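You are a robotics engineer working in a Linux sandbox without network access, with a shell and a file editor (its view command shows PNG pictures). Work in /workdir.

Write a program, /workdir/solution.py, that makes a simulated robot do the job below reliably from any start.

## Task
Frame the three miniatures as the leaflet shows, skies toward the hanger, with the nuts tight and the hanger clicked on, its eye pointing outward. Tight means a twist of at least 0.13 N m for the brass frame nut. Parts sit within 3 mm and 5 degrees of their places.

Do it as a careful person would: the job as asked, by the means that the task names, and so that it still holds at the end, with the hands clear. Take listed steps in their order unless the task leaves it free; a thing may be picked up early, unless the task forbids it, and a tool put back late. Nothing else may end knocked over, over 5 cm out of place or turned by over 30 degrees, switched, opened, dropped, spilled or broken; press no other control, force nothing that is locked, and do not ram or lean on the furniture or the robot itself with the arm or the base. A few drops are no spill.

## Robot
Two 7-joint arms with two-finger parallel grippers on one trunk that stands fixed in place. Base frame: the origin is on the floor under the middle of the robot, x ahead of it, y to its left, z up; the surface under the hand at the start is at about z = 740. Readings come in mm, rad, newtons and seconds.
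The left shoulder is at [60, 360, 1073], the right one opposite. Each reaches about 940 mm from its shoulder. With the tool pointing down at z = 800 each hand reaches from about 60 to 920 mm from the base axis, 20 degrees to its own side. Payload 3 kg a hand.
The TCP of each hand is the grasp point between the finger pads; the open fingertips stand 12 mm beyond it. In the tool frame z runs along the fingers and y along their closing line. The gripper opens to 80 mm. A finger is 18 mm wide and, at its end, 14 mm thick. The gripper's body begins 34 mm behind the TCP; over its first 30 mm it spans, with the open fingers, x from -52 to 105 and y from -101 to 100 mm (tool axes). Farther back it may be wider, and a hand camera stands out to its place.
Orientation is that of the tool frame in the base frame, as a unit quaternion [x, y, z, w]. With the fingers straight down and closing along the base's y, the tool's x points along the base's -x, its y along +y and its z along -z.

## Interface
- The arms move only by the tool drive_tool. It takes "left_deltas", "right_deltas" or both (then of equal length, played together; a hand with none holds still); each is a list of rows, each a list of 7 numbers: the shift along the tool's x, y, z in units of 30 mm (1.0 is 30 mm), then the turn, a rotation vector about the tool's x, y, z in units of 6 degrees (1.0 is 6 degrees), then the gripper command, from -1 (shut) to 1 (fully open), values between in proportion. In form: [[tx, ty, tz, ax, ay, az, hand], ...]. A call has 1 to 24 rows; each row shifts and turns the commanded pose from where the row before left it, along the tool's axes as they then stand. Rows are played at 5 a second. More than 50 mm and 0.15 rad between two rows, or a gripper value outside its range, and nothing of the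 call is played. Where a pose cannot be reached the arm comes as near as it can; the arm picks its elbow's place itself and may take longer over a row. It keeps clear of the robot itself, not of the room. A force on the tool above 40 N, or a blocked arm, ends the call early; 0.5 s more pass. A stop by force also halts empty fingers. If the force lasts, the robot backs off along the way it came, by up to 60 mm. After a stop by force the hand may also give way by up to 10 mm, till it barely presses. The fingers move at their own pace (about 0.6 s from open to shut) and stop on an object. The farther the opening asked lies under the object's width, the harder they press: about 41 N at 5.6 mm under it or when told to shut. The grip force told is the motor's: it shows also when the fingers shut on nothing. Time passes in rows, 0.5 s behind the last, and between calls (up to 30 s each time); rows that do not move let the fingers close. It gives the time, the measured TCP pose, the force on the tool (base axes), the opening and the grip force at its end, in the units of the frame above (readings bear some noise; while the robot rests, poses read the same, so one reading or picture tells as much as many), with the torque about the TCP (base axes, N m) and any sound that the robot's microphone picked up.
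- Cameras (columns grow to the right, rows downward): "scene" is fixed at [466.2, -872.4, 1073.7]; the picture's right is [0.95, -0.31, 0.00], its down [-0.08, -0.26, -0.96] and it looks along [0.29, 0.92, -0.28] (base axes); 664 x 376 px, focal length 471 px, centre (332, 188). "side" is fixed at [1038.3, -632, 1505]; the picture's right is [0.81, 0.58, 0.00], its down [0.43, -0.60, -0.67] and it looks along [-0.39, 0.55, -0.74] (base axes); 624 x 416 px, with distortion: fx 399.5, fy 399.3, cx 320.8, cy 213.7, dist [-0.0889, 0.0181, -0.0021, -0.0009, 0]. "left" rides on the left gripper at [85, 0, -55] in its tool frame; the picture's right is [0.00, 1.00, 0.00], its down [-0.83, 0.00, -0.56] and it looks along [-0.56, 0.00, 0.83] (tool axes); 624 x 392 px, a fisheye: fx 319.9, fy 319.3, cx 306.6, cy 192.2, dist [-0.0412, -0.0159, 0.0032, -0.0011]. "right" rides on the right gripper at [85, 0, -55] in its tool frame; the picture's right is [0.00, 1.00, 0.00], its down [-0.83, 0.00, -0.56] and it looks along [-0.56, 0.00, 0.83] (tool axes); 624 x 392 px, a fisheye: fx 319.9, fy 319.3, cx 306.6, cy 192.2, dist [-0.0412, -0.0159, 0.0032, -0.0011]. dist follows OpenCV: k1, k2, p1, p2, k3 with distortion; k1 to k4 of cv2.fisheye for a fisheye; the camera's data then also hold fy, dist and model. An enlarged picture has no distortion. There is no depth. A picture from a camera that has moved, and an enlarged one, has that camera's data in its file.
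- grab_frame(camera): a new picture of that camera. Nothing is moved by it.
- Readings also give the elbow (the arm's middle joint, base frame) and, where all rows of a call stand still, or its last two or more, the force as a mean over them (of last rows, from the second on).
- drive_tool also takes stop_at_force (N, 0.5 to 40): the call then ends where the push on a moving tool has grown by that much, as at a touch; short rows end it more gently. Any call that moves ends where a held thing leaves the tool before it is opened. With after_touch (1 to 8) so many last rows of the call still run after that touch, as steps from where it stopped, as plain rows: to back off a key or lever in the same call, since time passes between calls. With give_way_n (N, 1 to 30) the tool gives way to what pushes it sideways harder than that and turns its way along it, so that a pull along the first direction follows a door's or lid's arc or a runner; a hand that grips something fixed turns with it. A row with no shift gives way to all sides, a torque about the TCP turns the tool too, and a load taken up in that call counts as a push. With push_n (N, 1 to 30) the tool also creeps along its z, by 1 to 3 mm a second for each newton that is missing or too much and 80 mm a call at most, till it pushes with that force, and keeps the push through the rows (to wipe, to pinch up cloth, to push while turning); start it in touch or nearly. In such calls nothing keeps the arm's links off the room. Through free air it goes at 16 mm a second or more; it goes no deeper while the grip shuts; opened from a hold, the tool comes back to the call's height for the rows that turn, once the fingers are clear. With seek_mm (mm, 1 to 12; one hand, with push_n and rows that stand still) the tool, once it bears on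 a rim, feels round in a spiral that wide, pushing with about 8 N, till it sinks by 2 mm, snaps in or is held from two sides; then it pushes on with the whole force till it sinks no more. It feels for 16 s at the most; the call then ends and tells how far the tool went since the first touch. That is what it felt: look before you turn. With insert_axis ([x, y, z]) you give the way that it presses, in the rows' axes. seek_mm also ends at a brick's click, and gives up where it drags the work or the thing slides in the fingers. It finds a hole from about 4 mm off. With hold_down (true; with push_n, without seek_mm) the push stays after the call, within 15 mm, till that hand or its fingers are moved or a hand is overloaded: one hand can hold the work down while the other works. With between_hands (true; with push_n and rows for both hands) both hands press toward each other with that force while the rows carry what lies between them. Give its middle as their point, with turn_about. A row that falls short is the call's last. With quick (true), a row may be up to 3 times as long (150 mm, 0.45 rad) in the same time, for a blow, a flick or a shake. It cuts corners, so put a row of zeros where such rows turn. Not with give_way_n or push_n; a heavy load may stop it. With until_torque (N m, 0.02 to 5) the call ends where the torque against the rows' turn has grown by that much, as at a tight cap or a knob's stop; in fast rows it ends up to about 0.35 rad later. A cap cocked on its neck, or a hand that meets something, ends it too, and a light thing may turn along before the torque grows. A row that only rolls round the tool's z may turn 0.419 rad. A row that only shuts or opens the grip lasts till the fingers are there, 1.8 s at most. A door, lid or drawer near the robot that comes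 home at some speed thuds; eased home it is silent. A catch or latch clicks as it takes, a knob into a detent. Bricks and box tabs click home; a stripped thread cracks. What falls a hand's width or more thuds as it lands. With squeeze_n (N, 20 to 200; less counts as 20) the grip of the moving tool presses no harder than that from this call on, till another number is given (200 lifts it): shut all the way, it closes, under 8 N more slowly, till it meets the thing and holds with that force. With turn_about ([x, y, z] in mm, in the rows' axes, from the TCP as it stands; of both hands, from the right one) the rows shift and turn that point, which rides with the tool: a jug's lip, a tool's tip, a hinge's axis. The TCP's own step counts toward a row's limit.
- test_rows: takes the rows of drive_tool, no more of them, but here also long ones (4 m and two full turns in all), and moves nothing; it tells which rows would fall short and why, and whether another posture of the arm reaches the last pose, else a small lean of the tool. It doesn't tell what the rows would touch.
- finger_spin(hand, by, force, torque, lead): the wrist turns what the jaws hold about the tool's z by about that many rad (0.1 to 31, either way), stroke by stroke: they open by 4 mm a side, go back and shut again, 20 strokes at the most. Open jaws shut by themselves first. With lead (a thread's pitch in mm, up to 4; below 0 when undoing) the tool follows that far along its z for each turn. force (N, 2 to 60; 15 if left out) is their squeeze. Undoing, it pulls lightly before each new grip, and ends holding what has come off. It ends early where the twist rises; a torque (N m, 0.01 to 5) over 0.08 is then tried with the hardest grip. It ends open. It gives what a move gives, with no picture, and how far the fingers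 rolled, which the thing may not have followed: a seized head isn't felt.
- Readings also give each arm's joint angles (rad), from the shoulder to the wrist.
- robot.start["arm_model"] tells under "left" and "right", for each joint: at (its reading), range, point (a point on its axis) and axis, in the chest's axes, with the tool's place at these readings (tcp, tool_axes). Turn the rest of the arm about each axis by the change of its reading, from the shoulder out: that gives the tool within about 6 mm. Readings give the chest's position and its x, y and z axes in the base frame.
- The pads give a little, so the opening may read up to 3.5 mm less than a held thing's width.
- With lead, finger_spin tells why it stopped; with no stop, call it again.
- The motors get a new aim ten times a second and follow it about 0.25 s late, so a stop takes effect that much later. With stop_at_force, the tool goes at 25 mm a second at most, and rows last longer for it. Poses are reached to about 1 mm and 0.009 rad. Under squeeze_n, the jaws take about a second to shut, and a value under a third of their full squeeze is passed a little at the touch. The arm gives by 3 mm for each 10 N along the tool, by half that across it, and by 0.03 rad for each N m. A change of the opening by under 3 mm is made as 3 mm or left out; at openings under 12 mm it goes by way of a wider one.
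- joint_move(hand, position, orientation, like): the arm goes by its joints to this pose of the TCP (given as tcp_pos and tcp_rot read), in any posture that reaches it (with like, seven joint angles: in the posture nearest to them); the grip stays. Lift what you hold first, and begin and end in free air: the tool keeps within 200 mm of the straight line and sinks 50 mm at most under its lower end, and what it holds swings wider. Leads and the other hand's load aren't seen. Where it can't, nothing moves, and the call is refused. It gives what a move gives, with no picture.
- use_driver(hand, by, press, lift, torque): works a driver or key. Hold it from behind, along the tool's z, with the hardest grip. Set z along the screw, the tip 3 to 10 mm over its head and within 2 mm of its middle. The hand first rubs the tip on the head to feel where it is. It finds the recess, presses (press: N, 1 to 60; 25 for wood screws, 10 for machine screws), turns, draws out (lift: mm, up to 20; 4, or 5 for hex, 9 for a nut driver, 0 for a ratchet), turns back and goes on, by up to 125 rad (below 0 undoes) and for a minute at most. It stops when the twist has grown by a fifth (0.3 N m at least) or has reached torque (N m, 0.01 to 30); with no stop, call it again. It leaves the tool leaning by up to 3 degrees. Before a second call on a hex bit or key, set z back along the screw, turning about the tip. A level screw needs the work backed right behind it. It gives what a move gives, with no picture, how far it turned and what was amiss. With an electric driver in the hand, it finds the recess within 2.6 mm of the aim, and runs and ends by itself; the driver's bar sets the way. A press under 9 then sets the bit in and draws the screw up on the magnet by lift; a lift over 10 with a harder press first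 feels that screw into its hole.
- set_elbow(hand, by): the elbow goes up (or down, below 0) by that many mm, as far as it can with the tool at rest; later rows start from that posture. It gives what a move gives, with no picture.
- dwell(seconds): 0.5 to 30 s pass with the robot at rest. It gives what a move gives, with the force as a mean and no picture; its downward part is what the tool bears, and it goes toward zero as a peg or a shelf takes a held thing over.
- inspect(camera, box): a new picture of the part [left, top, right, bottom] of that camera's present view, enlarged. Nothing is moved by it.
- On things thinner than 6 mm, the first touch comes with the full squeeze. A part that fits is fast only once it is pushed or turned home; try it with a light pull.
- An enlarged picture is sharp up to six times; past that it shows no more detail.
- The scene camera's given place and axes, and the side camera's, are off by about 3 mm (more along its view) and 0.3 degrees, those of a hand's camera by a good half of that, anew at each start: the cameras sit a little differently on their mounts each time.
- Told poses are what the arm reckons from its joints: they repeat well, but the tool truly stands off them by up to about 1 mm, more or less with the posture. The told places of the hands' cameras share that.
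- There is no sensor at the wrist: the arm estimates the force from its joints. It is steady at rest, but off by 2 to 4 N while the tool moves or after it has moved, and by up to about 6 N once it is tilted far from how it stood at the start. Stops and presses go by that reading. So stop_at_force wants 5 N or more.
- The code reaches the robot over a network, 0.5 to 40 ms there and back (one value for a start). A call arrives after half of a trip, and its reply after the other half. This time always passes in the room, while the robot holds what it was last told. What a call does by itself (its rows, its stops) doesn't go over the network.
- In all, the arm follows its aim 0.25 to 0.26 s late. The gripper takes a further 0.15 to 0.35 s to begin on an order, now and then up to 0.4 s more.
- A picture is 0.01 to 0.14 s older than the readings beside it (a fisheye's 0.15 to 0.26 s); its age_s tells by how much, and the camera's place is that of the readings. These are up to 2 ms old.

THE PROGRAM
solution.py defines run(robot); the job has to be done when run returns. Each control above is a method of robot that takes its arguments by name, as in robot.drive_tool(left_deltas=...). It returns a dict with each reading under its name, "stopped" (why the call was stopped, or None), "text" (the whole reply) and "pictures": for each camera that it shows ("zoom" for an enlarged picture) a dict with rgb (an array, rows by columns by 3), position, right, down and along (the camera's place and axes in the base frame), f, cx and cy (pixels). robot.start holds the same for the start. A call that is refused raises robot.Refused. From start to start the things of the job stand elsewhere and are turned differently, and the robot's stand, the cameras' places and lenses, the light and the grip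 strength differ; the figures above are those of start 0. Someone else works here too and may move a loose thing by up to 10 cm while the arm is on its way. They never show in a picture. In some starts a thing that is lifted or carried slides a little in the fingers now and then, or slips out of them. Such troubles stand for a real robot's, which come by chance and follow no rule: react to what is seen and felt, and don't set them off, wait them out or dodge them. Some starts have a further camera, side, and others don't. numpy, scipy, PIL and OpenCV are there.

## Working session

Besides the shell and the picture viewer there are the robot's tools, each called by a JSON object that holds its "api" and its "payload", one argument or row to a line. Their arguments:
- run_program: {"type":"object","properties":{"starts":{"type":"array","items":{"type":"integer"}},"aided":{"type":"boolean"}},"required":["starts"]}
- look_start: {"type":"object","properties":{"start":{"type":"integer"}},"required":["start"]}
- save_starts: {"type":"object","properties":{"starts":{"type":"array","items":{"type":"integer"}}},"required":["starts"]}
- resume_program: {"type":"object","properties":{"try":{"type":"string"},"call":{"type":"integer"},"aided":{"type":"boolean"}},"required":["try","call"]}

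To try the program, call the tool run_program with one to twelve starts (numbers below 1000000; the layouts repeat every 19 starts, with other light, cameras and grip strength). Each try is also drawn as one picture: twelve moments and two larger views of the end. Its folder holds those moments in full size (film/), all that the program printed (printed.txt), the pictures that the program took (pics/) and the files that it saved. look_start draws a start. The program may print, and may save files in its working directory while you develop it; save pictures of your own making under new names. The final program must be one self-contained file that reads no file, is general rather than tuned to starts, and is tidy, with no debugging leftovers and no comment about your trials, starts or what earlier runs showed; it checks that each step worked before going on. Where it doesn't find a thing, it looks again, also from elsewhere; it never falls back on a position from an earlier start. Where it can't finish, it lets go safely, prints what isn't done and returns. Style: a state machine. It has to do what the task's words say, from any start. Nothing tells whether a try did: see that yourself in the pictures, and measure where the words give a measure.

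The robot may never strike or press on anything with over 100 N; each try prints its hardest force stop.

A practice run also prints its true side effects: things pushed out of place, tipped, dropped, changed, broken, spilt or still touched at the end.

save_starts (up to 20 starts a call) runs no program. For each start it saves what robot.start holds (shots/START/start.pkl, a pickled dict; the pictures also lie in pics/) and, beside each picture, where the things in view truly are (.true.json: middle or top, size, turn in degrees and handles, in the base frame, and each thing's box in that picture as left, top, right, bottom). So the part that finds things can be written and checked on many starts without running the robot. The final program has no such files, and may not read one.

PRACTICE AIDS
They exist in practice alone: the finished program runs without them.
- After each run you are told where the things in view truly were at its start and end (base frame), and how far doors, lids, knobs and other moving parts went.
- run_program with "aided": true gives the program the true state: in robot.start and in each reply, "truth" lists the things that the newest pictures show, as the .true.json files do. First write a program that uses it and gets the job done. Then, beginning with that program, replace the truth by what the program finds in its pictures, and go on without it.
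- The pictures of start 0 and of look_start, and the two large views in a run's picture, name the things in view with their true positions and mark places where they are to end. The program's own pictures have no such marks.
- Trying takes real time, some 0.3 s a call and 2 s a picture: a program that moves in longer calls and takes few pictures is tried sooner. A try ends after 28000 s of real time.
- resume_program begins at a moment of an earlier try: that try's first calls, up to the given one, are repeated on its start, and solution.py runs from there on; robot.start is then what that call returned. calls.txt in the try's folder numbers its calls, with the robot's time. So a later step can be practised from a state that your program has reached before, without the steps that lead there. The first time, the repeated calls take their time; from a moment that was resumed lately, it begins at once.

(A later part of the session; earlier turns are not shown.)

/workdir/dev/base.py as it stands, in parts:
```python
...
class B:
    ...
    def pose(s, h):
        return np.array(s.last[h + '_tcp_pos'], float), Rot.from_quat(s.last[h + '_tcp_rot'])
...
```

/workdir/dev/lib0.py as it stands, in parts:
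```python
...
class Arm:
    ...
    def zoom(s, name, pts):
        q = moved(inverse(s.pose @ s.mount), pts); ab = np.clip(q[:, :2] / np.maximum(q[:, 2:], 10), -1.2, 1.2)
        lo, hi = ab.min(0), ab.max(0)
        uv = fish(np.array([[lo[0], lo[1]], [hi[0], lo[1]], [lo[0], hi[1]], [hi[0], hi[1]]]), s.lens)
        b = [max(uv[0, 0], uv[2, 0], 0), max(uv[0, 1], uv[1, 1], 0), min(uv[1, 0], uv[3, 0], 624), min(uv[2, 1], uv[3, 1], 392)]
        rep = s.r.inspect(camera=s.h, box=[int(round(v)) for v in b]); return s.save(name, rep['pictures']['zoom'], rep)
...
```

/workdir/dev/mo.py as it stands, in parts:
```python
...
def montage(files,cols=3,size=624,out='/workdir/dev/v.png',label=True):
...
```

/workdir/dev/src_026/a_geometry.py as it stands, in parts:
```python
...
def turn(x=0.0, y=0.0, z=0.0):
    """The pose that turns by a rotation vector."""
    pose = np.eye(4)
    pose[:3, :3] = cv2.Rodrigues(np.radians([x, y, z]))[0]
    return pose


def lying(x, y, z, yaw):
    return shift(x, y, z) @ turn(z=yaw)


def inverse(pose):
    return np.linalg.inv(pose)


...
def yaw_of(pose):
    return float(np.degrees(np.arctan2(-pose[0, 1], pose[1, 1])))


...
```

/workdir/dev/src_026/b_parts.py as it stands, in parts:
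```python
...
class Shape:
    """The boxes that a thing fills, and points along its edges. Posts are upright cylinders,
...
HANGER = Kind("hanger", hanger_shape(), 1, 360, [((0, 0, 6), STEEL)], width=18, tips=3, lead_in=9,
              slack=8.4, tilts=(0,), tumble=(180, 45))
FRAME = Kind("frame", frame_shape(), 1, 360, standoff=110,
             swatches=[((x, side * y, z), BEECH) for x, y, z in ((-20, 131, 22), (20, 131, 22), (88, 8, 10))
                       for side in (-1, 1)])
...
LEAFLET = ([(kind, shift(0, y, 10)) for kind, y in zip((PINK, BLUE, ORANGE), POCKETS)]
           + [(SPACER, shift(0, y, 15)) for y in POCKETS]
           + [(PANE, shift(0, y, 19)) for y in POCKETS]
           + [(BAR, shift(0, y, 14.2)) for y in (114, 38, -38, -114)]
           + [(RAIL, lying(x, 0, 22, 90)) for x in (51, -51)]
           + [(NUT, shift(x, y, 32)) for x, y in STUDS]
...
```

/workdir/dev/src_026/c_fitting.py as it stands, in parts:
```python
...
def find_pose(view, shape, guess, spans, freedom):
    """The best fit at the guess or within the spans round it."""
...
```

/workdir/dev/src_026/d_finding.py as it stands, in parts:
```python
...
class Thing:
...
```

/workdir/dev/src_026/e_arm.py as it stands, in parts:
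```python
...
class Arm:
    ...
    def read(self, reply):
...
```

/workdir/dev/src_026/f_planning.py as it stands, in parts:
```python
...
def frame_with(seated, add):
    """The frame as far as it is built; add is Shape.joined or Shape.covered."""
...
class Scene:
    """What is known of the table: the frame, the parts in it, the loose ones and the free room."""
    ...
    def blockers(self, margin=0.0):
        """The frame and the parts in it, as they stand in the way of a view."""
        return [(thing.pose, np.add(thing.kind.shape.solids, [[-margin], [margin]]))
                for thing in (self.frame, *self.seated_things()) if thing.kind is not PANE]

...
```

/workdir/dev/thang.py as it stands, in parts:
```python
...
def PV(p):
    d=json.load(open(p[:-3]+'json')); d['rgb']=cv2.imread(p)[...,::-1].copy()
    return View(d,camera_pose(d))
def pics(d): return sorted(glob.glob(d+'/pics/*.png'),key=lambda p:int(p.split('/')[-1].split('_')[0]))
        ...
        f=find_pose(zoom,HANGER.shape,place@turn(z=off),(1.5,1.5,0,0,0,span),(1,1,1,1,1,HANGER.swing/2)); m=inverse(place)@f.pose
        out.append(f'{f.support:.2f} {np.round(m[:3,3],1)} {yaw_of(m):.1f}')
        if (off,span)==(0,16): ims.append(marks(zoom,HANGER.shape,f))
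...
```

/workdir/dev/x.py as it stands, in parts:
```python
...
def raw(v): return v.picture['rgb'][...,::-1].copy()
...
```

{"api": "run_program", "payload": {
  "starts": [112,113,114,115,116,117,118,119,120,121,122,123]
}}

```text
start 112: the program ran to its end; ended at 1749 s after 637 calls; force stops 0; side effects: none; picture: runs/026_start112/film.png
truly, at the start (base frame, mm): frame back middle [751.0, 25.0, 763.0], turned -91.0 degrees; pink dawn miniature middle [614.0, 303.0, 754.0], turned -85.0 degrees; cream spacer middle [502.0, 393.0, 754.0], turned -90.0 degrees; clear pane middle [725.0, 399.0, 753.0], turned -89.0 degrees; blue noon miniature middle [618.0, 216.0, 754.0], turned -92.0 degrees; cream spacer middle [501.0, 308.0, 754.0], turned -87.0 degrees; clear pane middle [730.0, 300.0, 753.0], turned -93.0 degrees; orange dusk miniature middle [615.0, 398.0, 754.0], turned -90.0 degrees; cream spacer middle [503.0, 222.0, 754.0], turned -90.0 degrees; clear pane middle [726.0, 221.0, 753.0], turned -94.0 degrees; short frame bar middle [709.0, -345.0, 748.0], turned -151.0 degrees; short frame bar middle [573.0, -500.0, 748.0], turned 126.0 degrees; short frame bar middle [550.0, -289.0, 748.0], turned -114.0 degrees; short frame bar middle [795.0, -502.0, 748.0], turned -112.0 degrees; long frame rail middle [454.0, 0.0, 745.0], turned -91.0 degrees; long frame rail middle [514.0, 14.0, 745.0], turned -90.0 degrees
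truly, at the end (base frame, mm): frame back middle [685.0, 25.0, 763.0], turned -89.0 degrees; pink dawn miniature middle [668.0, 100.0, 754.0], turned -89.0 degrees; cream spacer middle [671.0, -52.0, 759.0], turned -89.0 degrees; clear pane middle [671.0, -52.0, 762.0], turned -89.0 degrees; blue noon miniature middle [669.0, 24.0, 754.0], turned -89.0 degrees; cream spacer middle [669.0, 24.0, 759.0], turned -89.0 degrees; clear pane middle [670.0, 24.0, 762.0], turned -89.0 degrees; orange dusk miniature middle [671.0, -52.0, 754.0], turned -89.0 degrees; cream spacer middle [668.0, 100.0, 759.0], turned -89.0 degrees; clear pane middle [668.0, 100.0, 762.0], turned -89.0 degrees; short frame bar middle [671.0, -13.0, 764.0], turned 91.0 degrees; short frame bar middle [668.0, 138.0, 764.0], turned 91.0 degrees; short frame bar middle [672.0, -90.0, 764.0], turned -89.0 degrees; short frame bar middle [668.0, 62.0, 764.0], turned -89.0 degrees; long frame rail middle [721.0, 25.0, 769.0], turned -89.0 degrees; long frame rail middle [619.0, 23.0, 769.0], turned -89.0 degrees
The miniatures are framed, the nuts are tight and the hanger is on.

start 113: the program ran to its end; ended at 1941 s after 653 calls; force stops 0; side effects: none; picture: runs/026_start113/film.png
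truly, at the start (base frame, mm): frame back middle [740.0, 50.0, 763.0], turned -90.0 degrees; pink dawn miniature middle [665.0, 352.0, 754.0], turned -83.0 degrees; cream spacer middle [553.0, 448.0, 754.0], turned -90.0 degrees; clear pane middle [777.0, 448.0, 753.0], turned -90.0 degrees; blue noon miniature middle [665.0, 272.0, 754.0], turned -90.0 degrees; cream spacer middle [551.0, 374.0, 754.0], turned -88.0 degrees; clear pane middle [777.0, 360.0, 753.0], turned -90.0 degrees; orange dusk miniature middle [665.0, 448.0, 754.0], turned -90.0 degrees; cream spacer middle [556.0, 273.0, 754.0], turned -86.0 degrees; clear pane middle [777.0, 272.0, 753.0], turned -90.0 degrees; short frame bar middle [594.0, -359.0, 748.0], turned 118.0 degrees; short frame bar middle [806.0, -160.0, 748.0], turned 87.0 degrees; short frame bar middle [770.0, -461.0, 748.0], turned 176.0 degrees; short frame bar middle [853.0, -321.0, 748.0], turned -10.0 degrees; long frame rail middle [537.0, -153.0, 745.0], turned -88.0 degrees; long frame rail middle [593.0, 65.0, 745.0], turned -89.0 degrees
truly, at the end (base frame, mm): frame back middle [695.0, 50.0, 763.0], turned -90.0 degrees; pink dawn miniature middle [681.0, 126.0, 754.0], turned -90.0 degrees; cream spacer middle [680.0, -26.0, 759.0], turned -90.0 degrees; clear pane middle [680.0, -26.0, 762.0], turned -90.0 degrees; blue noon miniature middle [680.0, 49.0, 754.0], turned -90.0 degrees; cream spacer middle [680.0, 50.0, 759.0], turned -90.0 degrees; clear pane middle [680.0, 50.0, 762.0], turned -90.0 degrees; orange dusk miniature middle [680.0, -26.0, 754.0], turned -90.0 degrees; cream spacer middle [681.0, 126.0, 759.0], turned -90.0 degrees; clear pane middle [681.0, 126.0, 762.0], turned -90.0 degrees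; short frame bar middle [679.0, 12.0, 764.0], turned 89.0 degrees; short frame bar middle [679.0, -64.0, 764.0], turned 90.0 degrees; short frame bar middle [680.0, 164.0, 764.0], turned 90.0 degrees; short frame bar middle [680.0, 88.0, 764.0], turned -91.0 degrees; long frame rail middle [731.0, 49.0, 769.0], turned -91.0 degrees; long frame rail middle [629.0, 50.0, 769.0], turned -90.0 degrees
The miniatures are framed, the nuts are tight and the hanger is on.

start 114: the program ran to its end; ended at 2517 s after 825 calls; force stops 0; side effects: none; picture: runs/026_start114/film.png
truly, at the start (base frame, mm): frame back middle [790.0, 0.0, 763.0], turned -90.0 degrees; pink dawn miniature middle [717.0, 325.0, 754.0], turned -89.0 degrees; cream spacer middle [602.0, 388.0, 754.0], turned -93.0 degrees; clear pane middle [827.0, 398.0, 753.0], turned -90.0 degrees; blue noon miniature middle [720.0, 241.0, 754.0], turned -87.0 degrees; cream spacer middle [603.0, 310.0, 754.0], turned -90.0 degrees; clear pane middle [829.0, 312.0, 753.0], turned -89.0 degrees; orange dusk miniature middle [715.0, 398.0, 754.0], turned -90.0 degrees; cream spacer middle [603.0, 228.0, 754.0], turned -92.0 degrees; clear pane middle [829.0, 220.0, 753.0], turned -83.0 degrees; short frame bar middle [792.0, -253.0, 748.0], turned -85.0 degrees; short frame bar middle [901.0, -304.0, 748.0], turned 5.0 degrees; short frame bar middle [725.0, -318.0, 748.0], turned -92.0 degrees; short frame bar middle [592.0, -352.0, 748.0], turned 179.0 degrees; long frame rail middle [562.0, 10.0, 745.0], turned -91.0 degrees; long frame rail middle [643.0, 20.0, 745.0], turned -95.0 degrees
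truly, at the end (base frame, mm): frame back middle [674.0, -2.0, 763.0], turned -89.0 degrees; pink dawn miniature middle [658.0, 74.0, 754.0], turned -89.0 degrees; cream spacer middle [661.0, -78.0, 758.0], turned -89.0 degrees; clear pane middle [661.0, -79.0, 762.0], turned -89.0 degrees; blue noon miniature middle [659.0, -3.0, 754.0], turned -88.0 degrees; cream spacer middle [659.0, -2.0, 758.0], turned -89.0 degrees; clear pane middle [659.0, -2.0, 762.0], turned -89.0 degrees; orange dusk miniature middle [661.0, -78.0, 754.0], turned -89.0 degrees; cream spacer middle [658.0, 74.0, 758.0], turned -88.0 degrees; clear pane middle [657.0, 74.0, 762.0], turned -89.0 degrees; short frame bar middle [661.0, -116.0, 764.0], turned -89.0 degrees; short frame bar middle [656.0, 112.0, 764.0], turned 91.0 degrees; short frame bar middle [660.0, -40.0, 764.0], turned -89.0 degrees; short frame bar middle [658.0, 36.0, 764.0], turned 91.0 degrees; long frame rail middle [608.0, -2.0, 768.0], turned -89.0 degrees; long frame rail middle [709.0, -1.0, 770.0], turned -89.0 degrees
Setback: the nut is not where it was seen.
Setback: the nut is not where it was seen.
Setback: the nut is not where it was seen.
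Setback: the hanger does not sit right.
The miniatures are framed, the nuts are tight and the hanger is on.

start 115: the program ran to its end; ended at 1692 s after 602 calls; force stops 0; side effects: none; picture: runs/026_start115/film.png
truly, at the start (base frame, mm): frame back middle [617.0, 174.0, 763.0], turned 107.0 degrees; pink dawn miniature middle [515.0, 460.0, 754.0], turned -90.0 degrees; cream spacer middle [400.0, 559.0, 754.0], turned -91.0 degrees; clear pane middle [628.0, 540.0, 753.0], turned -92.0 degrees; blue noon miniature middle [516.0, 384.0, 754.0], turned -95.0 degrees; cream spacer middle [403.0, 460.0, 754.0], turned -90.0 degrees; clear pane middle [627.0, 460.0, 753.0], turned -90.0 degrees; orange dusk miniature middle [515.0, 549.0, 754.0], turned -93.0 degrees; cream spacer middle [406.0, 370.0, 754.0], turned -90.0 degrees; clear pane middle [628.0, 374.0, 753.0], turned -94.0 degrees; short frame bar middle [534.0, -52.0, 748.0], turned -97.0 degrees; short frame bar middle [576.0, -131.0, 748.0], turned 108.0 degrees; short frame bar middle [595.0, -211.0, 748.0], turned 83.0 degrees; short frame bar middle [407.0, -328.0, 748.0], turned -98.0 degrees; long frame rail middle [367.0, 65.0, 745.0], turned -79.0 degrees; long frame rail middle [451.0, 140.0, 745.0], turned -91.0 degrees
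truly, at the end (base frame, mm): frame back middle [608.0, 172.0, 763.0], turned 108.0 degrees; pink dawn miniature middle [646.0, 105.0, 754.0], turned 108.0 degrees; cream spacer middle [645.0, 105.0, 759.0], turned -72.0 degrees; clear pane middle [646.0, 105.0, 762.0], turned -72.0 degrees; blue noon miniature middle [623.0, 177.0, 754.0], turned 108.0 degrees; cream spacer middle [623.0, 178.0, 759.0], turned -72.0 degrees; clear pane middle [623.0, 178.0, 762.0], turned -72.0 degrees; orange dusk miniature middle [599.0, 249.0, 754.0], turned 108.0 degrees; cream spacer middle [599.0, 250.0, 759.0], turned -72.0 degrees; clear pane middle [598.0, 250.0, 762.0], turned -72.0 degrees; short frame bar middle [587.0, 285.0, 764.0], turned -72.0 degrees; short frame bar middle [611.0, 214.0, 764.0], turned -72.0 degrees; short frame bar middle [658.0, 68.0, 764.0], turned 108.0 degrees; short frame bar middle [634.0, 141.0, 764.0], turned -72.0 degrees; long frame rail middle [672.0, 193.0, 769.0], turned -72.0 degrees; long frame rail middle [574.0, 161.0, 769.0], turned -72.0 degrees
Setback: the blue miniature slipped out of the fingers.
Setback: the spacer slipped out of the fingers.
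The miniatures are framed, the nuts are tight and the hanger is on.

start 116: the program ran to its end; ended at 2053 s after 753 calls; force stops 0; side effects: none; picture: runs/026_start116/film.png
truly, at the start (base frame, mm): frame back middle [835.0, 120.0, 763.0], turned 99.0 degrees; pink dawn miniature middle [715.0, 460.0, 754.0], turned -90.0 degrees; cream spacer middle [602.0, 534.0, 754.0], turned -91.0 degrees; clear pane middle [824.0, 560.0, 753.0], turned -87.0 degrees; blue noon miniature middle [715.0, 372.0, 754.0], turned -90.0 degrees; cream spacer middle [603.0, 460.0, 754.0], turned -90.0 degrees; clear pane middle [825.0, 480.0, 753.0], turned -86.0 degrees; orange dusk miniature middle [715.0, 548.0, 754.0], turned -90.0 degrees; cream spacer middle [601.0, 374.0, 754.0], turned -90.0 degrees; clear pane middle [826.0, 361.0, 753.0], turned -94.0 degrees; short frame bar middle [775.0, -61.0, 748.0], turned -90.0 degrees; short frame bar middle [797.0, -130.0, 748.0], turned -87.0 degrees; short frame bar middle [686.0, -336.0, 748.0], turned 77.0 degrees; short frame bar middle [848.0, -206.0, 748.0], turned -67.0 degrees; long frame rail middle [562.0, 15.0, 745.0], turned 91.0 degrees; long frame rail middle [636.0, 144.0, 745.0], turned -92.0 degrees
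truly, at the end (base frame, mm): frame back middle [677.0, 119.0, 763.0], turned 101.0 degrees; pink dawn miniature middle [705.0, 46.0, 754.0], turned 101.0 degrees; cream spacer middle [705.0, 47.0, 759.0], turned -79.0 degrees; clear pane middle [706.0, 47.0, 762.0], turned -79.0 degrees; blue noon miniature middle [692.0, 122.0, 754.0], turned 101.0 degrees; cream spacer middle [692.0, 121.0, 759.0], turned -79.0 degrees; clear pane middle [692.0, 122.0, 762.0], turned -79.0 degrees; orange dusk miniature middle [678.0, 196.0, 754.0], turned 100.0 degrees; cream spacer middle [678.0, 196.0, 759.0], turned -79.0 degrees; clear pane middle [678.0, 197.0, 762.0], turned -80.0 degrees; short frame bar middle [671.0, 233.0, 764.0], turned -80.0 degrees; short frame bar middle [713.0, 10.0, 764.0], turned -80.0 degrees; short frame bar middle [698.0, 84.0, 764.0], turned 99.0 degrees; short frame bar middle [685.0, 159.0, 764.0], turned 99.0 degrees; long frame rail middle [742.0, 130.0, 769.0], turned 100.0 degrees; long frame rail middle [641.0, 113.0, 769.0], turned -79.0 degrees
Setback: the pane slipped out of the fingers.
Setback: the bar is not where it was seen.
The miniatures are framed, the nuts are tight and the hanger is on.

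start 117: the program ran to its end; ended at 2056 s after 717 calls; force stops 0; side effects: none; picture: runs/026_start117/film.png
truly, at the start (base frame, mm): frame back middle [740.0, 150.0, 763.0], turned -90.0 degrees; pink dawn miniature middle [665.0, 460.0, 754.0], turned -90.0 degrees; cream spacer middle [551.0, 556.0, 754.0], turned -93.0 degrees; clear pane middle [777.0, 548.0, 753.0], turned -90.0 degrees; blue noon miniature middle [667.0, 367.0, 754.0], turned -92.0 degrees; cream spacer middle [555.0, 451.0, 754.0], turned -94.0 degrees; clear pane middle [777.0, 462.0, 753.0], turned -86.0 degrees; orange dusk miniature middle [665.0, 548.0, 754.0], turned -90.0 degrees; cream spacer middle [553.0, 372.0, 754.0], turned -90.0 degrees; clear pane middle [779.0, 365.0, 753.0], turned -93.0 degrees; short frame bar middle [621.0, -95.0, 748.0], turned 22.0 degrees; short frame bar middle [718.0, -173.0, 748.0], turned -154.0 degrees; short frame bar middle [636.0, -309.0, 748.0], turned 12.0 degrees; short frame bar middle [850.0, -159.0, 748.0], turned -67.0 degrees; long frame rail middle [537.0, 136.0, 745.0], turned -89.0 degrees; long frame rail middle [590.0, 145.0, 745.0], turned -90.0 degrees
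truly, at the end (base frame, mm): frame back middle [734.0, 149.0, 763.0], turned -90.0 degrees; pink dawn miniature middle [720.0, 225.0, 754.0], turned -90.0 degrees; cream spacer middle [720.0, 73.0, 759.0], turned -90.0 degrees; clear pane middle [720.0, 73.0, 762.0], turned -90.0 degrees; blue noon miniature middle [720.0, 150.0, 754.0], turned -90.0 degrees; cream spacer middle [720.0, 149.0, 759.0], turned -90.0 degrees; clear pane middle [720.0, 149.0, 762.0], turned -90.0 degrees; orange dusk miniature middle [720.0, 73.0, 754.0], turned -90.0 degrees; cream spacer middle [719.0, 225.0, 759.0], turned -90.0 degrees; clear pane middle [719.0, 225.0, 762.0], turned -90.0 degrees; short frame bar middle [719.0, 263.0, 764.0], turned 90.0 degrees; short frame bar middle [720.0, 35.0, 764.0], turned 91.0 degrees; short frame bar middle [719.0, 187.0, 764.0], turned 90.0 degrees; short frame bar middle [720.0, 111.0, 764.0], turned -90.0 degrees; long frame rail middle [771.0, 149.0, 769.0], turned -90.0 degrees; long frame rail middle [669.0, 149.0, 769.0], turned -90.0 degrees
Setback: the bar slipped out of the fingers.
Setback: the bar slipped out of the fingers.
Setback: the nut slipped out of the fingers.
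Setback: the nut slipped out of the fingers.
Setback: the hanger is not where it was seen.
Setback: the frame is not where it was seen.
The miniatures are framed, the nuts are tight and the hanger is on.

start 118: the program ran to its end; ended at 1711 s after 629 calls; force stops 1, the hardest at 48 N; side effects: none; picture: runs/026_start118/film.png
truly, at the start (base frame, mm): frame back middle [590.0, 200.0, 763.0], turned -90.0 degrees; pink dawn miniature middle [514.0, 518.0, 754.0], turned -88.0 degrees; cream spacer middle [403.0, 598.0, 754.0], turned -90.0 degrees; clear pane middle [627.0, 598.0, 753.0], turned -90.0 degrees; blue noon miniature middle [515.0, 422.0, 754.0], turned -90.0 degrees; cream spacer middle [398.0, 514.0, 754.0], turned -89.0 degrees; clear pane middle [629.0, 502.0, 753.0], turned -87.0 degrees; orange dusk miniature middle [511.0, 604.0, 754.0], turned -85.0 degrees; cream spacer middle [407.0, 410.0, 754.0], turned -89.0 degrees; clear pane middle [627.0, 413.0, 753.0], turned -89.0 degrees; short frame bar middle [585.0, -7.0, 748.0], turned -117.0 degrees; short frame bar middle [600.0, -78.0, 748.0], turned -91.0 degrees; short frame bar middle [768.0, -94.0, 748.0], turned 112.0 degrees; short frame bar middle [687.0, -166.0, 748.0], turned -91.0 degrees; long frame rail middle [346.0, 224.0, 745.0], turned -90.0 degrees; long frame rail middle [430.0, 215.0, 745.0], turned -90.0 degrees
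truly, at the end (base frame, mm): frame back middle [584.0, 200.0, 763.0], turned -91.0 degrees; pink dawn miniature middle [570.0, 276.0, 754.0], turned -91.0 degrees; cream spacer middle [568.0, 124.0, 759.0], turned -91.0 degrees; clear pane middle [568.0, 125.0, 762.0], turned -91.0 degrees; blue noon miniature middle [570.0, 200.0, 754.0], turned -91.0 degrees; cream spacer middle [570.0, 200.0, 759.0], turned -91.0 degrees; clear pane middle [569.0, 200.0, 762.0], turned -91.0 degrees; orange dusk miniature middle [568.0, 124.0, 754.0], turned -91.0 degrees; cream spacer middle [571.0, 276.0, 759.0], turned -92.0 degrees; clear pane middle [570.0, 276.0, 762.0], turned -91.0 degrees; short frame bar middle [571.0, 314.0, 764.0], turned -91.0 degrees; short frame bar middle [570.0, 237.0, 764.0], turned -91.0 degrees; short frame bar middle [569.0, 162.0, 764.0], turned -91.0 degrees; short frame bar middle [567.0, 86.0, 764.0], turned -91.0 degrees; long frame rail middle [620.0, 199.0, 769.0], turned -91.0 degrees; long frame rail middle [518.0, 201.0, 769.0], turned -91.0 degrees
Setback: the fingers did not close on the rail.
The miniatures are framed, the nuts are tight and the hanger is on.

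start 119: the program ran to its end; ended at 1825 s after 667 calls; force stops 0; side effects: none; picture: runs/026_start119/film.png
truly, at the start (base frame, mm): frame back middle [690.0, 100.0, 763.0], turned -90.0 degrees; pink dawn miniature middle [615.0, 410.0, 754.0], turned -90.0 degrees; cream spacer middle [504.0, 484.0, 754.0], turned -93.0 degrees; clear pane middle [727.0, 490.0, 753.0], turned -90.0 degrees; blue noon miniature middle [615.0, 322.0, 754.0], turned -90.0 degrees; cream spacer middle [503.0, 410.0, 754.0], turned -90.0 degrees; clear pane middle [727.0, 410.0, 753.0], turned -90.0 degrees; orange dusk miniature middle [615.0, 498.0, 754.0], turned -90.0 degrees; cream spacer middle [498.0, 331.0, 754.0], turned -91.0 degrees; clear pane middle [726.0, 322.0, 753.0], turned -90.0 degrees; short frame bar middle [704.0, -116.0, 748.0], turned -74.0 degrees; short frame bar middle [799.0, -239.0, 748.0], turned -97.0 degrees; short frame bar middle [580.0, -206.0, 748.0], turned 3.0 degrees; short frame bar middle [608.0, -350.0, 748.0], turned 75.0 degrees; long frame rail middle [487.0, 82.0, 745.0], turned -87.0 degrees; long frame rail middle [540.0, 95.0, 745.0], turned -90.0 degrees
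truly, at the end (base frame, mm): frame back middle [681.0, 101.0, 763.0], turned -90.0 degrees; pink dawn miniature middle [666.0, 177.0, 754.0], turned -90.0 degrees; cream spacer middle [666.0, 25.0, 759.0], turned -90.0 degrees; clear pane middle [667.0, 25.0, 762.0], turned -90.0 degrees; blue noon miniature middle [667.0, 100.0, 754.0], turned -90.0 degrees; cream spacer middle [666.0, 101.0, 759.0], turned -90.0 degrees; clear pane middle [667.0, 101.0, 762.0], turned -90.0 degrees; orange dusk miniature middle [667.0, 24.0, 754.0], turned -90.0 degrees; cream spacer middle [666.0, 177.0, 759.0], turned -90.0 degrees; clear pane middle [667.0, 177.0, 762.0], turned -90.0 degrees; short frame bar middle [667.0, -13.0, 764.0], turned -90.0 degrees; short frame bar middle [666.0, 139.0, 764.0], turned -90.0 degrees; short frame bar middle [666.0, 63.0, 764.0], turned -90.0 degrees; short frame bar middle [666.0, 215.0, 764.0], turned 90.0 degrees; long frame rail middle [718.0, 100.0, 769.0], turned -90.0 degrees; long frame rail middle [616.0, 101.0, 769.0], turned -90.0 degrees
The miniatures are framed, the nuts are tight and the hanger is on.

start 120: the program ran to its end; ended at 1816 s after 634 calls; force stops 0; side effects: none; picture: runs/026_start120/film.png
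truly, at the start (base frame, mm): frame back middle [740.0, 150.0, 763.0], turned -90.0 degrees; pink dawn miniature middle [667.0, 476.0, 754.0], turned -89.0 degrees; cream spacer middle [554.0, 546.0, 754.0], turned -93.0 degrees; clear pane middle [780.0, 551.0, 753.0], turned -92.0 degrees; blue noon miniature middle [665.0, 372.0, 754.0], turned -90.0 degrees; cream spacer middle [553.0, 460.0, 754.0], turned -90.0 degrees; clear pane middle [783.0, 468.0, 753.0], turned -90.0 degrees; orange dusk miniature middle [669.0, 560.0, 754.0], turned -91.0 degrees; cream spacer middle [553.0, 360.0, 754.0], turned -94.0 degrees; clear pane middle [775.0, 377.0, 753.0], turned -89.0 degrees; short frame bar middle [759.0, -206.0, 748.0], turned 4.0 degrees; short frame bar middle [868.0, -34.0, 748.0], turned -86.0 degrees; short frame bar middle [658.0, -114.0, 748.0], turned 86.0 degrees; short frame bar middle [604.0, -293.0, 748.0], turned -60.0 degrees; long frame rail middle [505.0, 115.0, 745.0], turned -86.0 degrees; long frame rail middle [572.0, 157.0, 745.0], turned -93.0 degrees
truly, at the end (base frame, mm): frame back middle [734.0, 150.0, 763.0], turned -89.0 degrees; pink dawn miniature middle [718.0, 226.0, 754.0], turned -89.0 degrees; cream spacer middle [720.0, 74.0, 759.0], turned -89.0 degrees; clear pane middle [719.0, 75.0, 762.0], turned -90.0 degrees; blue noon miniature middle [719.0, 150.0, 754.0], turned -89.0 degrees; cream spacer middle [719.0, 150.0, 759.0], turned -89.0 degrees; clear pane middle [718.0, 150.0, 762.0], turned -89.0 degrees; orange dusk miniature middle [720.0, 74.0, 754.0], turned -89.0 degrees; cream spacer middle [718.0, 226.0, 759.0], turned -89.0 degrees; clear pane middle [718.0, 226.0, 762.0], turned -89.0 degrees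; short frame bar middle [720.0, 36.0, 764.0], turned -90.0 degrees; short frame bar middle [718.0, 188.0, 764.0], turned -90.0 degrees; short frame bar middle [717.0, 264.0, 764.0], turned 90.0 degrees; short frame bar middle [719.0, 112.0, 764.0], turned -90.0 degrees; long frame rail middle [770.0, 149.0, 769.0], turned -90.0 degrees; long frame rail middle [667.0, 150.0, 769.0], turned -90.0 degrees
The miniatures are framed, the nuts are tight and the hanger is on.

start 121: the program ran to its end; ended at 1816 s after 707 calls; force stops 0; side effects: none; picture: runs/026_start121/film.png
truly, at the start (base frame, mm): frame back middle [790.0, 50.0, 763.0], turned -90.0 degrees; pink dawn miniature middle [715.0, 360.0, 754.0], turned -90.0 degrees; cream spacer middle [606.0, 433.0, 754.0], turned -92.0 degrees; clear pane middle [824.0, 435.0, 753.0], turned -92.0 degrees; blue noon miniature middle [715.0, 272.0, 754.0], turned -90.0 degrees; cream spacer middle [601.0, 347.0, 754.0], turned -93.0 degrees; clear pane middle [829.0, 355.0, 753.0], turned -86.0 degrees; orange dusk miniature middle [715.0, 448.0, 754.0], turned -90.0 degrees; cream spacer middle [604.0, 257.0, 754.0], turned -91.0 degrees; clear pane middle [827.0, 272.0, 753.0], turned -90.0 degrees; short frame bar middle [813.0, -171.0, 748.0], turned -85.0 degrees; short frame bar middle [627.0, -417.0, 748.0], turned 87.0 degrees; short frame bar middle [912.0, -248.0, 748.0], turned -97.0 degrees; short frame bar middle [889.0, -402.0, 748.0], turned -85.0 degrees; long frame rail middle [586.0, 32.0, 745.0], turned -93.0 degrees; long frame rail middle [647.0, 59.0, 745.0], turned -89.0 degrees
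truly, at the end (base frame, mm): frame back middle [695.0, 48.0, 763.0], turned -89.0 degrees; pink dawn miniature middle [679.0, 123.0, 754.0], turned -89.0 degrees; cream spacer middle [681.0, -29.0, 759.0], turned -89.0 degrees; clear pane middle [681.0, -29.0, 762.0], turned -89.0 degrees; blue noon miniature middle [680.0, 47.0, 754.0], turned -89.0 degrees; cream spacer middle [680.0, 48.0, 759.0], turned -89.0 degrees; clear pane middle [679.0, 47.0, 762.0], turned -89.0 degrees; orange dusk miniature middle [681.0, -29.0, 754.0], turned -89.0 degrees; cream spacer middle [678.0, 123.0, 759.0], turned -89.0 degrees; clear pane middle [678.0, 123.0, 762.0], turned -89.0 degrees; short frame bar middle [681.0, -67.0, 764.0], turned -90.0 degrees; short frame bar middle [680.0, 9.0, 764.0], turned 90.0 degrees; short frame bar middle [678.0, 161.0, 764.0], turned 90.0 degrees; short frame bar middle [679.0, 85.0, 764.0], turned -89.0 degrees; long frame rail middle [730.0, 47.0, 770.0], turned -89.0 degrees; long frame rail middle [629.0, 48.0, 768.0], turned -89.0 degrees
The miniatures are framed, the nuts are tight and the hanger is on.

start 122: the program ran to its end; ended at 1907 s after 706 calls; force stops 0; side effects: none; picture: runs/026_start122/film.png
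truly, at the start (base frame, mm): frame back middle [672.0, 203.0, 763.0], turned -89.0 degrees; pink dawn miniature middle [616.0, 500.0, 754.0], turned -88.0 degrees; cream spacer middle [506.0, 584.0, 754.0], turned -87.0 degrees; clear pane middle [727.0, 598.0, 753.0], turned -90.0 degrees; blue noon miniature middle [617.0, 408.0, 754.0], turned -91.0 degrees; cream spacer middle [503.0, 510.0, 754.0], turned -90.0 degrees; clear pane middle [725.0, 514.0, 753.0], turned -90.0 degrees; orange dusk miniature middle [615.0, 598.0, 754.0], turned -90.0 degrees; cream spacer middle [503.0, 422.0, 754.0], turned -90.0 degrees; clear pane middle [727.0, 438.0, 753.0], turned -89.0 degrees; short frame bar middle [727.0, -28.0, 748.0], turned -82.0 degrees; short frame bar middle [740.0, 31.0, 750.0], turned 96.0 degrees; short frame bar middle [482.0, -25.0, 748.0], turned -45.0 degrees; short frame bar middle [687.0, -142.0, 748.0], turned -87.0 degrees; long frame rail middle [448.0, 218.0, 745.0], turned -87.0 degrees; long frame rail middle [522.0, 187.0, 745.0], turned -93.0 degrees
truly, at the end (base frame, mm): frame back middle [664.0, 206.0, 763.0], turned -91.0 degrees; pink dawn miniature middle [650.0, 282.0, 754.0], turned -91.0 degrees; cream spacer middle [648.0, 130.0, 759.0], turned -91.0 degrees; clear pane middle [648.0, 131.0, 762.0], turned -91.0 degrees; blue noon miniature middle [648.0, 207.0, 754.0], turned -90.0 degrees; cream spacer middle [649.0, 206.0, 759.0], turned -91.0 degrees; clear pane middle [649.0, 207.0, 762.0], turned -90.0 degrees; orange dusk miniature middle [648.0, 130.0, 754.0], turned -91.0 degrees; cream spacer middle [650.0, 283.0, 759.0], turned -91.0 degrees; clear pane middle [650.0, 282.0, 762.0], turned -91.0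 degrees; short frame bar middle [648.0, 93.0, 764.0], turned -90.0 degrees; short frame bar middle [650.0, 245.0, 764.0], turned 90.0 degrees; short frame bar middle [650.0, 320.0, 764.0], turned 89.0 degrees; short frame bar middle [648.0, 168.0, 764.0], turned -91.0 degrees; long frame rail middle [701.0, 206.0, 769.0], turned -91.0 degrees; long frame rail middle [598.0, 207.0, 769.0], turned -91.0 degrees
Setback: the bar is not where it was seen.
Setback: the bar slipped out of the fingers.
Setback: the hanger slipped out of the fingers.
The miniatures are framed, the nuts are tight and the hanger is on.

start 123: the program ran to its end; ended at 1942 s after 690 calls; force stops 0; side effects: none; picture: runs/026_start123/film.png
truly, at the start (base frame, mm): frame back middle [789.0, 80.0, 763.0], turned -96.0 degrees; pink dawn miniature middle [661.0, 355.0, 754.0], turned -90.0 degrees; cream spacer middle [553.0, 448.0, 754.0], turned -90.0 degrees; clear pane middle [776.0, 463.0, 753.0], turned -90.0 degrees; blue noon miniature middle [664.0, 279.0, 754.0], turned -86.0 degrees; cream spacer middle [557.0, 360.0, 754.0], turned -88.0 degrees; clear pane middle [775.0, 374.0, 753.0], turned -89.0 degrees; orange dusk miniature middle [668.0, 457.0, 754.0], turned -89.0 degrees; cream spacer middle [553.0, 272.0, 754.0], turned -90.0 degrees; clear pane middle [777.0, 272.0, 753.0], turned -90.0 degrees; short frame bar middle [837.0, -127.0, 748.0], turned 111.0 degrees; short frame bar middle [718.0, -170.0, 748.0], turned 6.0 degrees; short frame bar middle [702.0, -318.0, 748.0], turned -84.0 degrees; short frame bar middle [706.0, -446.0, 748.0], turned -60.0 degrees; long frame rail middle [511.0, 37.0, 745.0], turned -87.0 degrees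; long frame rail middle [580.0, 71.0, 745.0], turned -84.0 degrees
truly, at the end (base frame, mm): frame back middle [702.0, 80.0, 763.0], turned -94.0 degrees; pink dawn miniature middle [692.0, 156.0, 754.0], turned -94.0 degrees; cream spacer middle [682.0, 5.0, 759.0], turned -94.0 degrees; clear pane middle [682.0, 5.0, 762.0], turned -94.0 degrees; blue noon miniature middle [687.0, 80.0, 754.0], turned -94.0 degrees; cream spacer middle [687.0, 80.0, 759.0], turned -94.0 degrees; clear pane middle [687.0, 80.0, 762.0], turned -94.0 degrees; orange dusk miniature middle [682.0, 5.0, 754.0], turned -94.0 degrees; cream spacer middle [692.0, 156.0, 759.0], turned -94.0 degrees; clear pane middle [692.0, 156.0, 762.0], turned -94.0 degrees; short frame bar middle [685.0, 43.0, 764.0], turned 86.0 degrees; short frame bar middle [679.0, -33.0, 764.0], turned -94.0 degrees; short frame bar middle [689.0, 119.0, 764.0], turned -94.0 degrees; short frame bar middle [695.0, 194.0, 764.0], turned 86.0 degrees; long frame rail middle [738.0, 77.0, 769.0], turned -94.0 degrees; long frame rail middle [636.0, 83.0, 769.0], turned -94.0 degrees
Setback: the bar slipped out of the fingers.
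The miniatures are framed, the nuts are tight and the hanger is on.
```

```bash
cd /workdir; cat dev/ends.py; cat > dev/thang26.py <<'EOF'
__name__='x'
exec(open('dev/thang.py').read())
END={112:(669.5,24,1),113:(680,50,0),114:(659,-2,1),115:(623,177.5,198),116:(692,121.5,191),117:(720,149,0),118:(569.5,200,-1),119:(666.5,101,0),120:(719,150,1),121:(680,47,1),122:(649,206.5,-1),123:(687,80,-4)}
ims=[]
for s,(x,y,a) in END.items():
    P=pics(f'runs/026_start{s}'); full,zoom=PV(P[-2]),PV(P[-1])
    ff=find_pose(full,frame_with(LEAFLET,Shape.joined).shape,lying(x,y,742,a),(6,6,3,0,0,2),(3,3,2,.4,.4,1))
    place=ff.pose@LEAFLET[-1][1]
    sc=Scene(); sc.frame=Thing(FRAME,ff.pose); sc.seated=LEAFLET[:-1]; zoom.blockers+=sc.blockers()
    out=[]
    for off,span in ((0,16),(8,16),(-8,16)):
        f=find_pose(zoom,HANGER.shape,place@turn(z=off),(1.5,1.5,0,0,0,span),(1,1,1,1,1,HANGER.swing/2)); m=inverse(place)@f.pose
        out.append(f'{f.support:.2f} {np.round(m[:3,3],1)} {yaw_of(m):.1f}')
        if (off,span)==(0,16): im=raw(zoom); cv2.putText(im,str(s),(5,40),0,1.3,(0,0,255),3); ims.append(im)
    print(s,round(ff.support,2),round(yaw_of(ff.pose),1),' | '.join(out))
montage(ims,4,360)
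EOF
OMP_NUM_THREADS=1 python3 -W ignore dev/thang26.py; ls runs/026_start114 runs/026_start114/film; tail -5 runs/026_start114/calls.txt | cut -c1-250
```

```text
import glob,sys,cv2,numpy as np
run,which=sys.argv[1],sys.argv[2]
ims=[]
for d in sorted(glob.glob(f'runs/{run}_*'))[int(sys.argv[3]):int(sys.argv[4])]:
    P=sorted(glob.glob(d+'/pics/*.png'),key=lambda p:int(p.split('/')[-1].split('_')[0]))
    p=[p for p in P if ('zoom' in p)==(which=='zoom')][-1]
    im=cv2.imread(p); W,H=(400,400) if which=='zoom' else (780,490)
    s=min(W/im.shape[1],H/im.shape[0]); im=cv2.resize(im,None,fx=s,fy=s,interpolation=cv2.INTER_CUBIC); c=np.zeros((H,W,3),np.uint8); c[:im.shape[0],:im.shape[1]]=im[:H,:W]
    c=np.uint8(255*(c/255.)**0.8)
    cv2.putText(c,d.split('start')[1],(8,24),0,.8,(0,255,255),2); ims.append(c)
n=4 if which=='zoom' else 2
while len(ims)%n: ims.append(ims[0]*0)
cv2.imwrite(sys.argv[5],np.vstack([np.hstack(ims[i:i+n]) for i in range(0,len(ims),n)]))
112 0.7 0.9 0.86 [-0.3  0.2  0.2] 0.2 | 0.86 [-0.3  0.2  0.2] 0.2 | 0.86 [-0.3  0.2  0.2] 0.2
113 0.59 -0.4 0.89 [-0.3  0.4  0.2] 0.1 | 0.90 [-0.3  0.4  0.2] 0.1 | 0.90 [-0.3  0.4  0.2] 0.1
114 0.63 1.2 0.89 [ 0.7  0.  -0.1] 1.4 | 0.89 [ 0.7  0.  -0.1] 1.4 | 0.89 [ 0.7  0.  -0.1] 1.4
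115 0.52 -162.1 0.93 [-0.  -0.1 -0.1] -0.7 | 0.93 [-0.  -0.1 -0.1] -0.7 | 0.93 [-0.  -0.1 -0.1] -0.7
116 0.57 -169.2 0.92 [ 0.4 -0.   0.6] 0.4 | 0.92 [ 0.4 -0.   0.6] 0.4 | 0.92 [ 0.4 -0.   0.6] 0.4
117 0.69 0.5 0.89 [-0.3  0.4  0.4] -0.2 | 0.89 [-0.3  0.4  0.4] -0.2 | 0.89 [-0.3  0.4  0.4] -0.2
118 0.74 -1.1 0.91 [0.  0.1 0.5] -0.3 | 0.91 [0.  0.1 0.5] -0.3 | 0.91 [0.  0.1 0.5] -0.3
119 0.64 0.2 0.88 [-0.5  0.3  0.5] 0.2 | 0.88 [-0.5  0.3  0.5] 0.2 | 0.88 [-0.5  0.3  0.5] 0.2
120 0.62 0.5 0.91 [-0.1 -0.  -0.1] -0.5 | 0.91 [-0.1 -0.  -0.1] -0.5 | 0.91 [-0.1 -0.  -0.1] -0.5
121 0.6 0.7 0.89 [ 0.  -0.1 -0.4] -0.0 | 0.89 [ 0.  -0.1 -0.4] -0.0 | 0.89 [ 0.  -0.1 -0.4] -0.0
122 0.65 -0.5 0.90 [-0.5 -0.1  0.4] -0.2 | 0.91 [-0.5 -0.1  0.4] -0.2 | 0.91 [-0.5 -0.1  0.4] -0.2
123 0.73 -3.6 0.89 [-0.4 -0.   0.1] 0.1 | 0.89 [-0.4 -0.   0.1] 0.1 | 0.89 [-0.4 -0.   0.1] 0.1
runs/026_start114:
calls.txt
film
film.png
pics
printed.txt
solution.py

runs/026_start114/film:
00_0s.png
01_71s.png
02_125s.png
03_188s.png
04_312s.png
05_503s.png
06_769s.png
07_1091s.png
08_1432s.png
09_1680s.png
10_2087s.png
11_2517s.png
821 2505.9 s grab_frame
822 2508.7 s inspect
823 2511.2 s drive_tool
824 2515.5 s drive_tool
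825 2516.6 s drive_tool
```

View /workdir/dev/v.png

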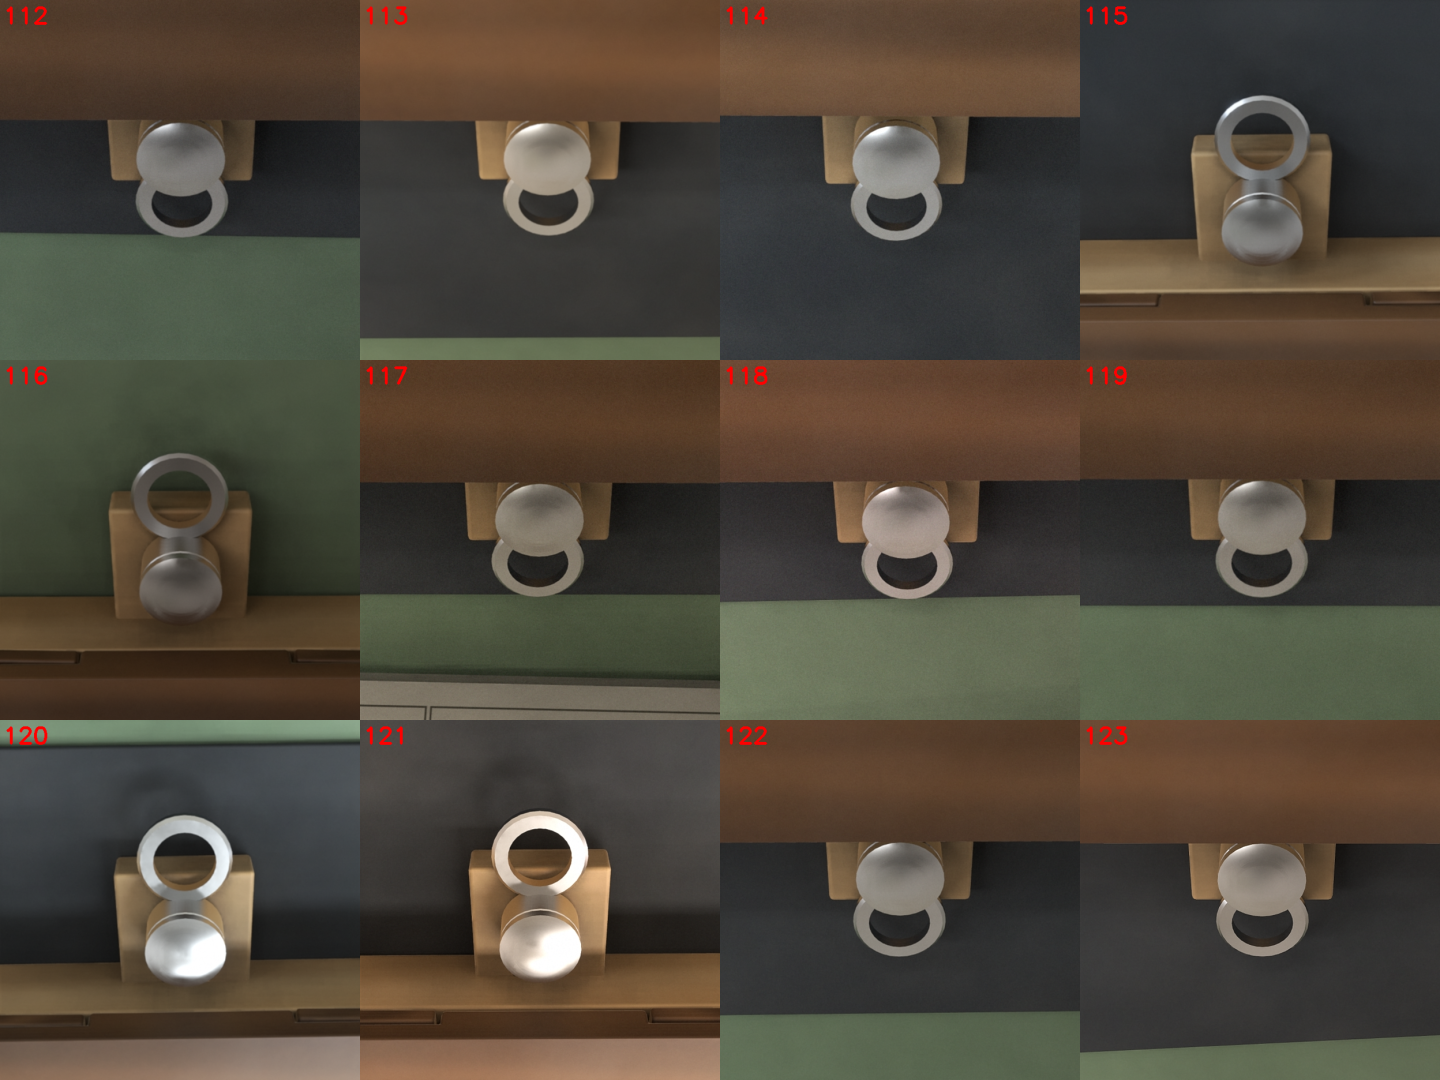

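```bash
cd /workdir && python3 - <<'EOF'
import cv2,glob,numpy as np
ims=[]
for d in sorted(glob.glob('runs/026_*')):
    P=sorted(glob.glob(d+'/pics/*.png'),key=lambda p:int(p.split('/')[-1].split('_')[0]))
    p=[p for p in P if 'zoom' not in p][-1]
    im=np.uint8(255*(cv2.imread(p)/255.)**0.8); cv2.putText(im,d.split('start')[1],(8,24),0,.8,(0,255,255),2); ims.append(im)
cv2.imwrite('dev/ends026.png',np.vstack([np.hstack(ims[i:i+3]) for i in range(0,12,3)]))
print(cv2.imread('runs/026_start114/film.png').shape)
EOF
```

```text
(1000, 1280, 3)
```

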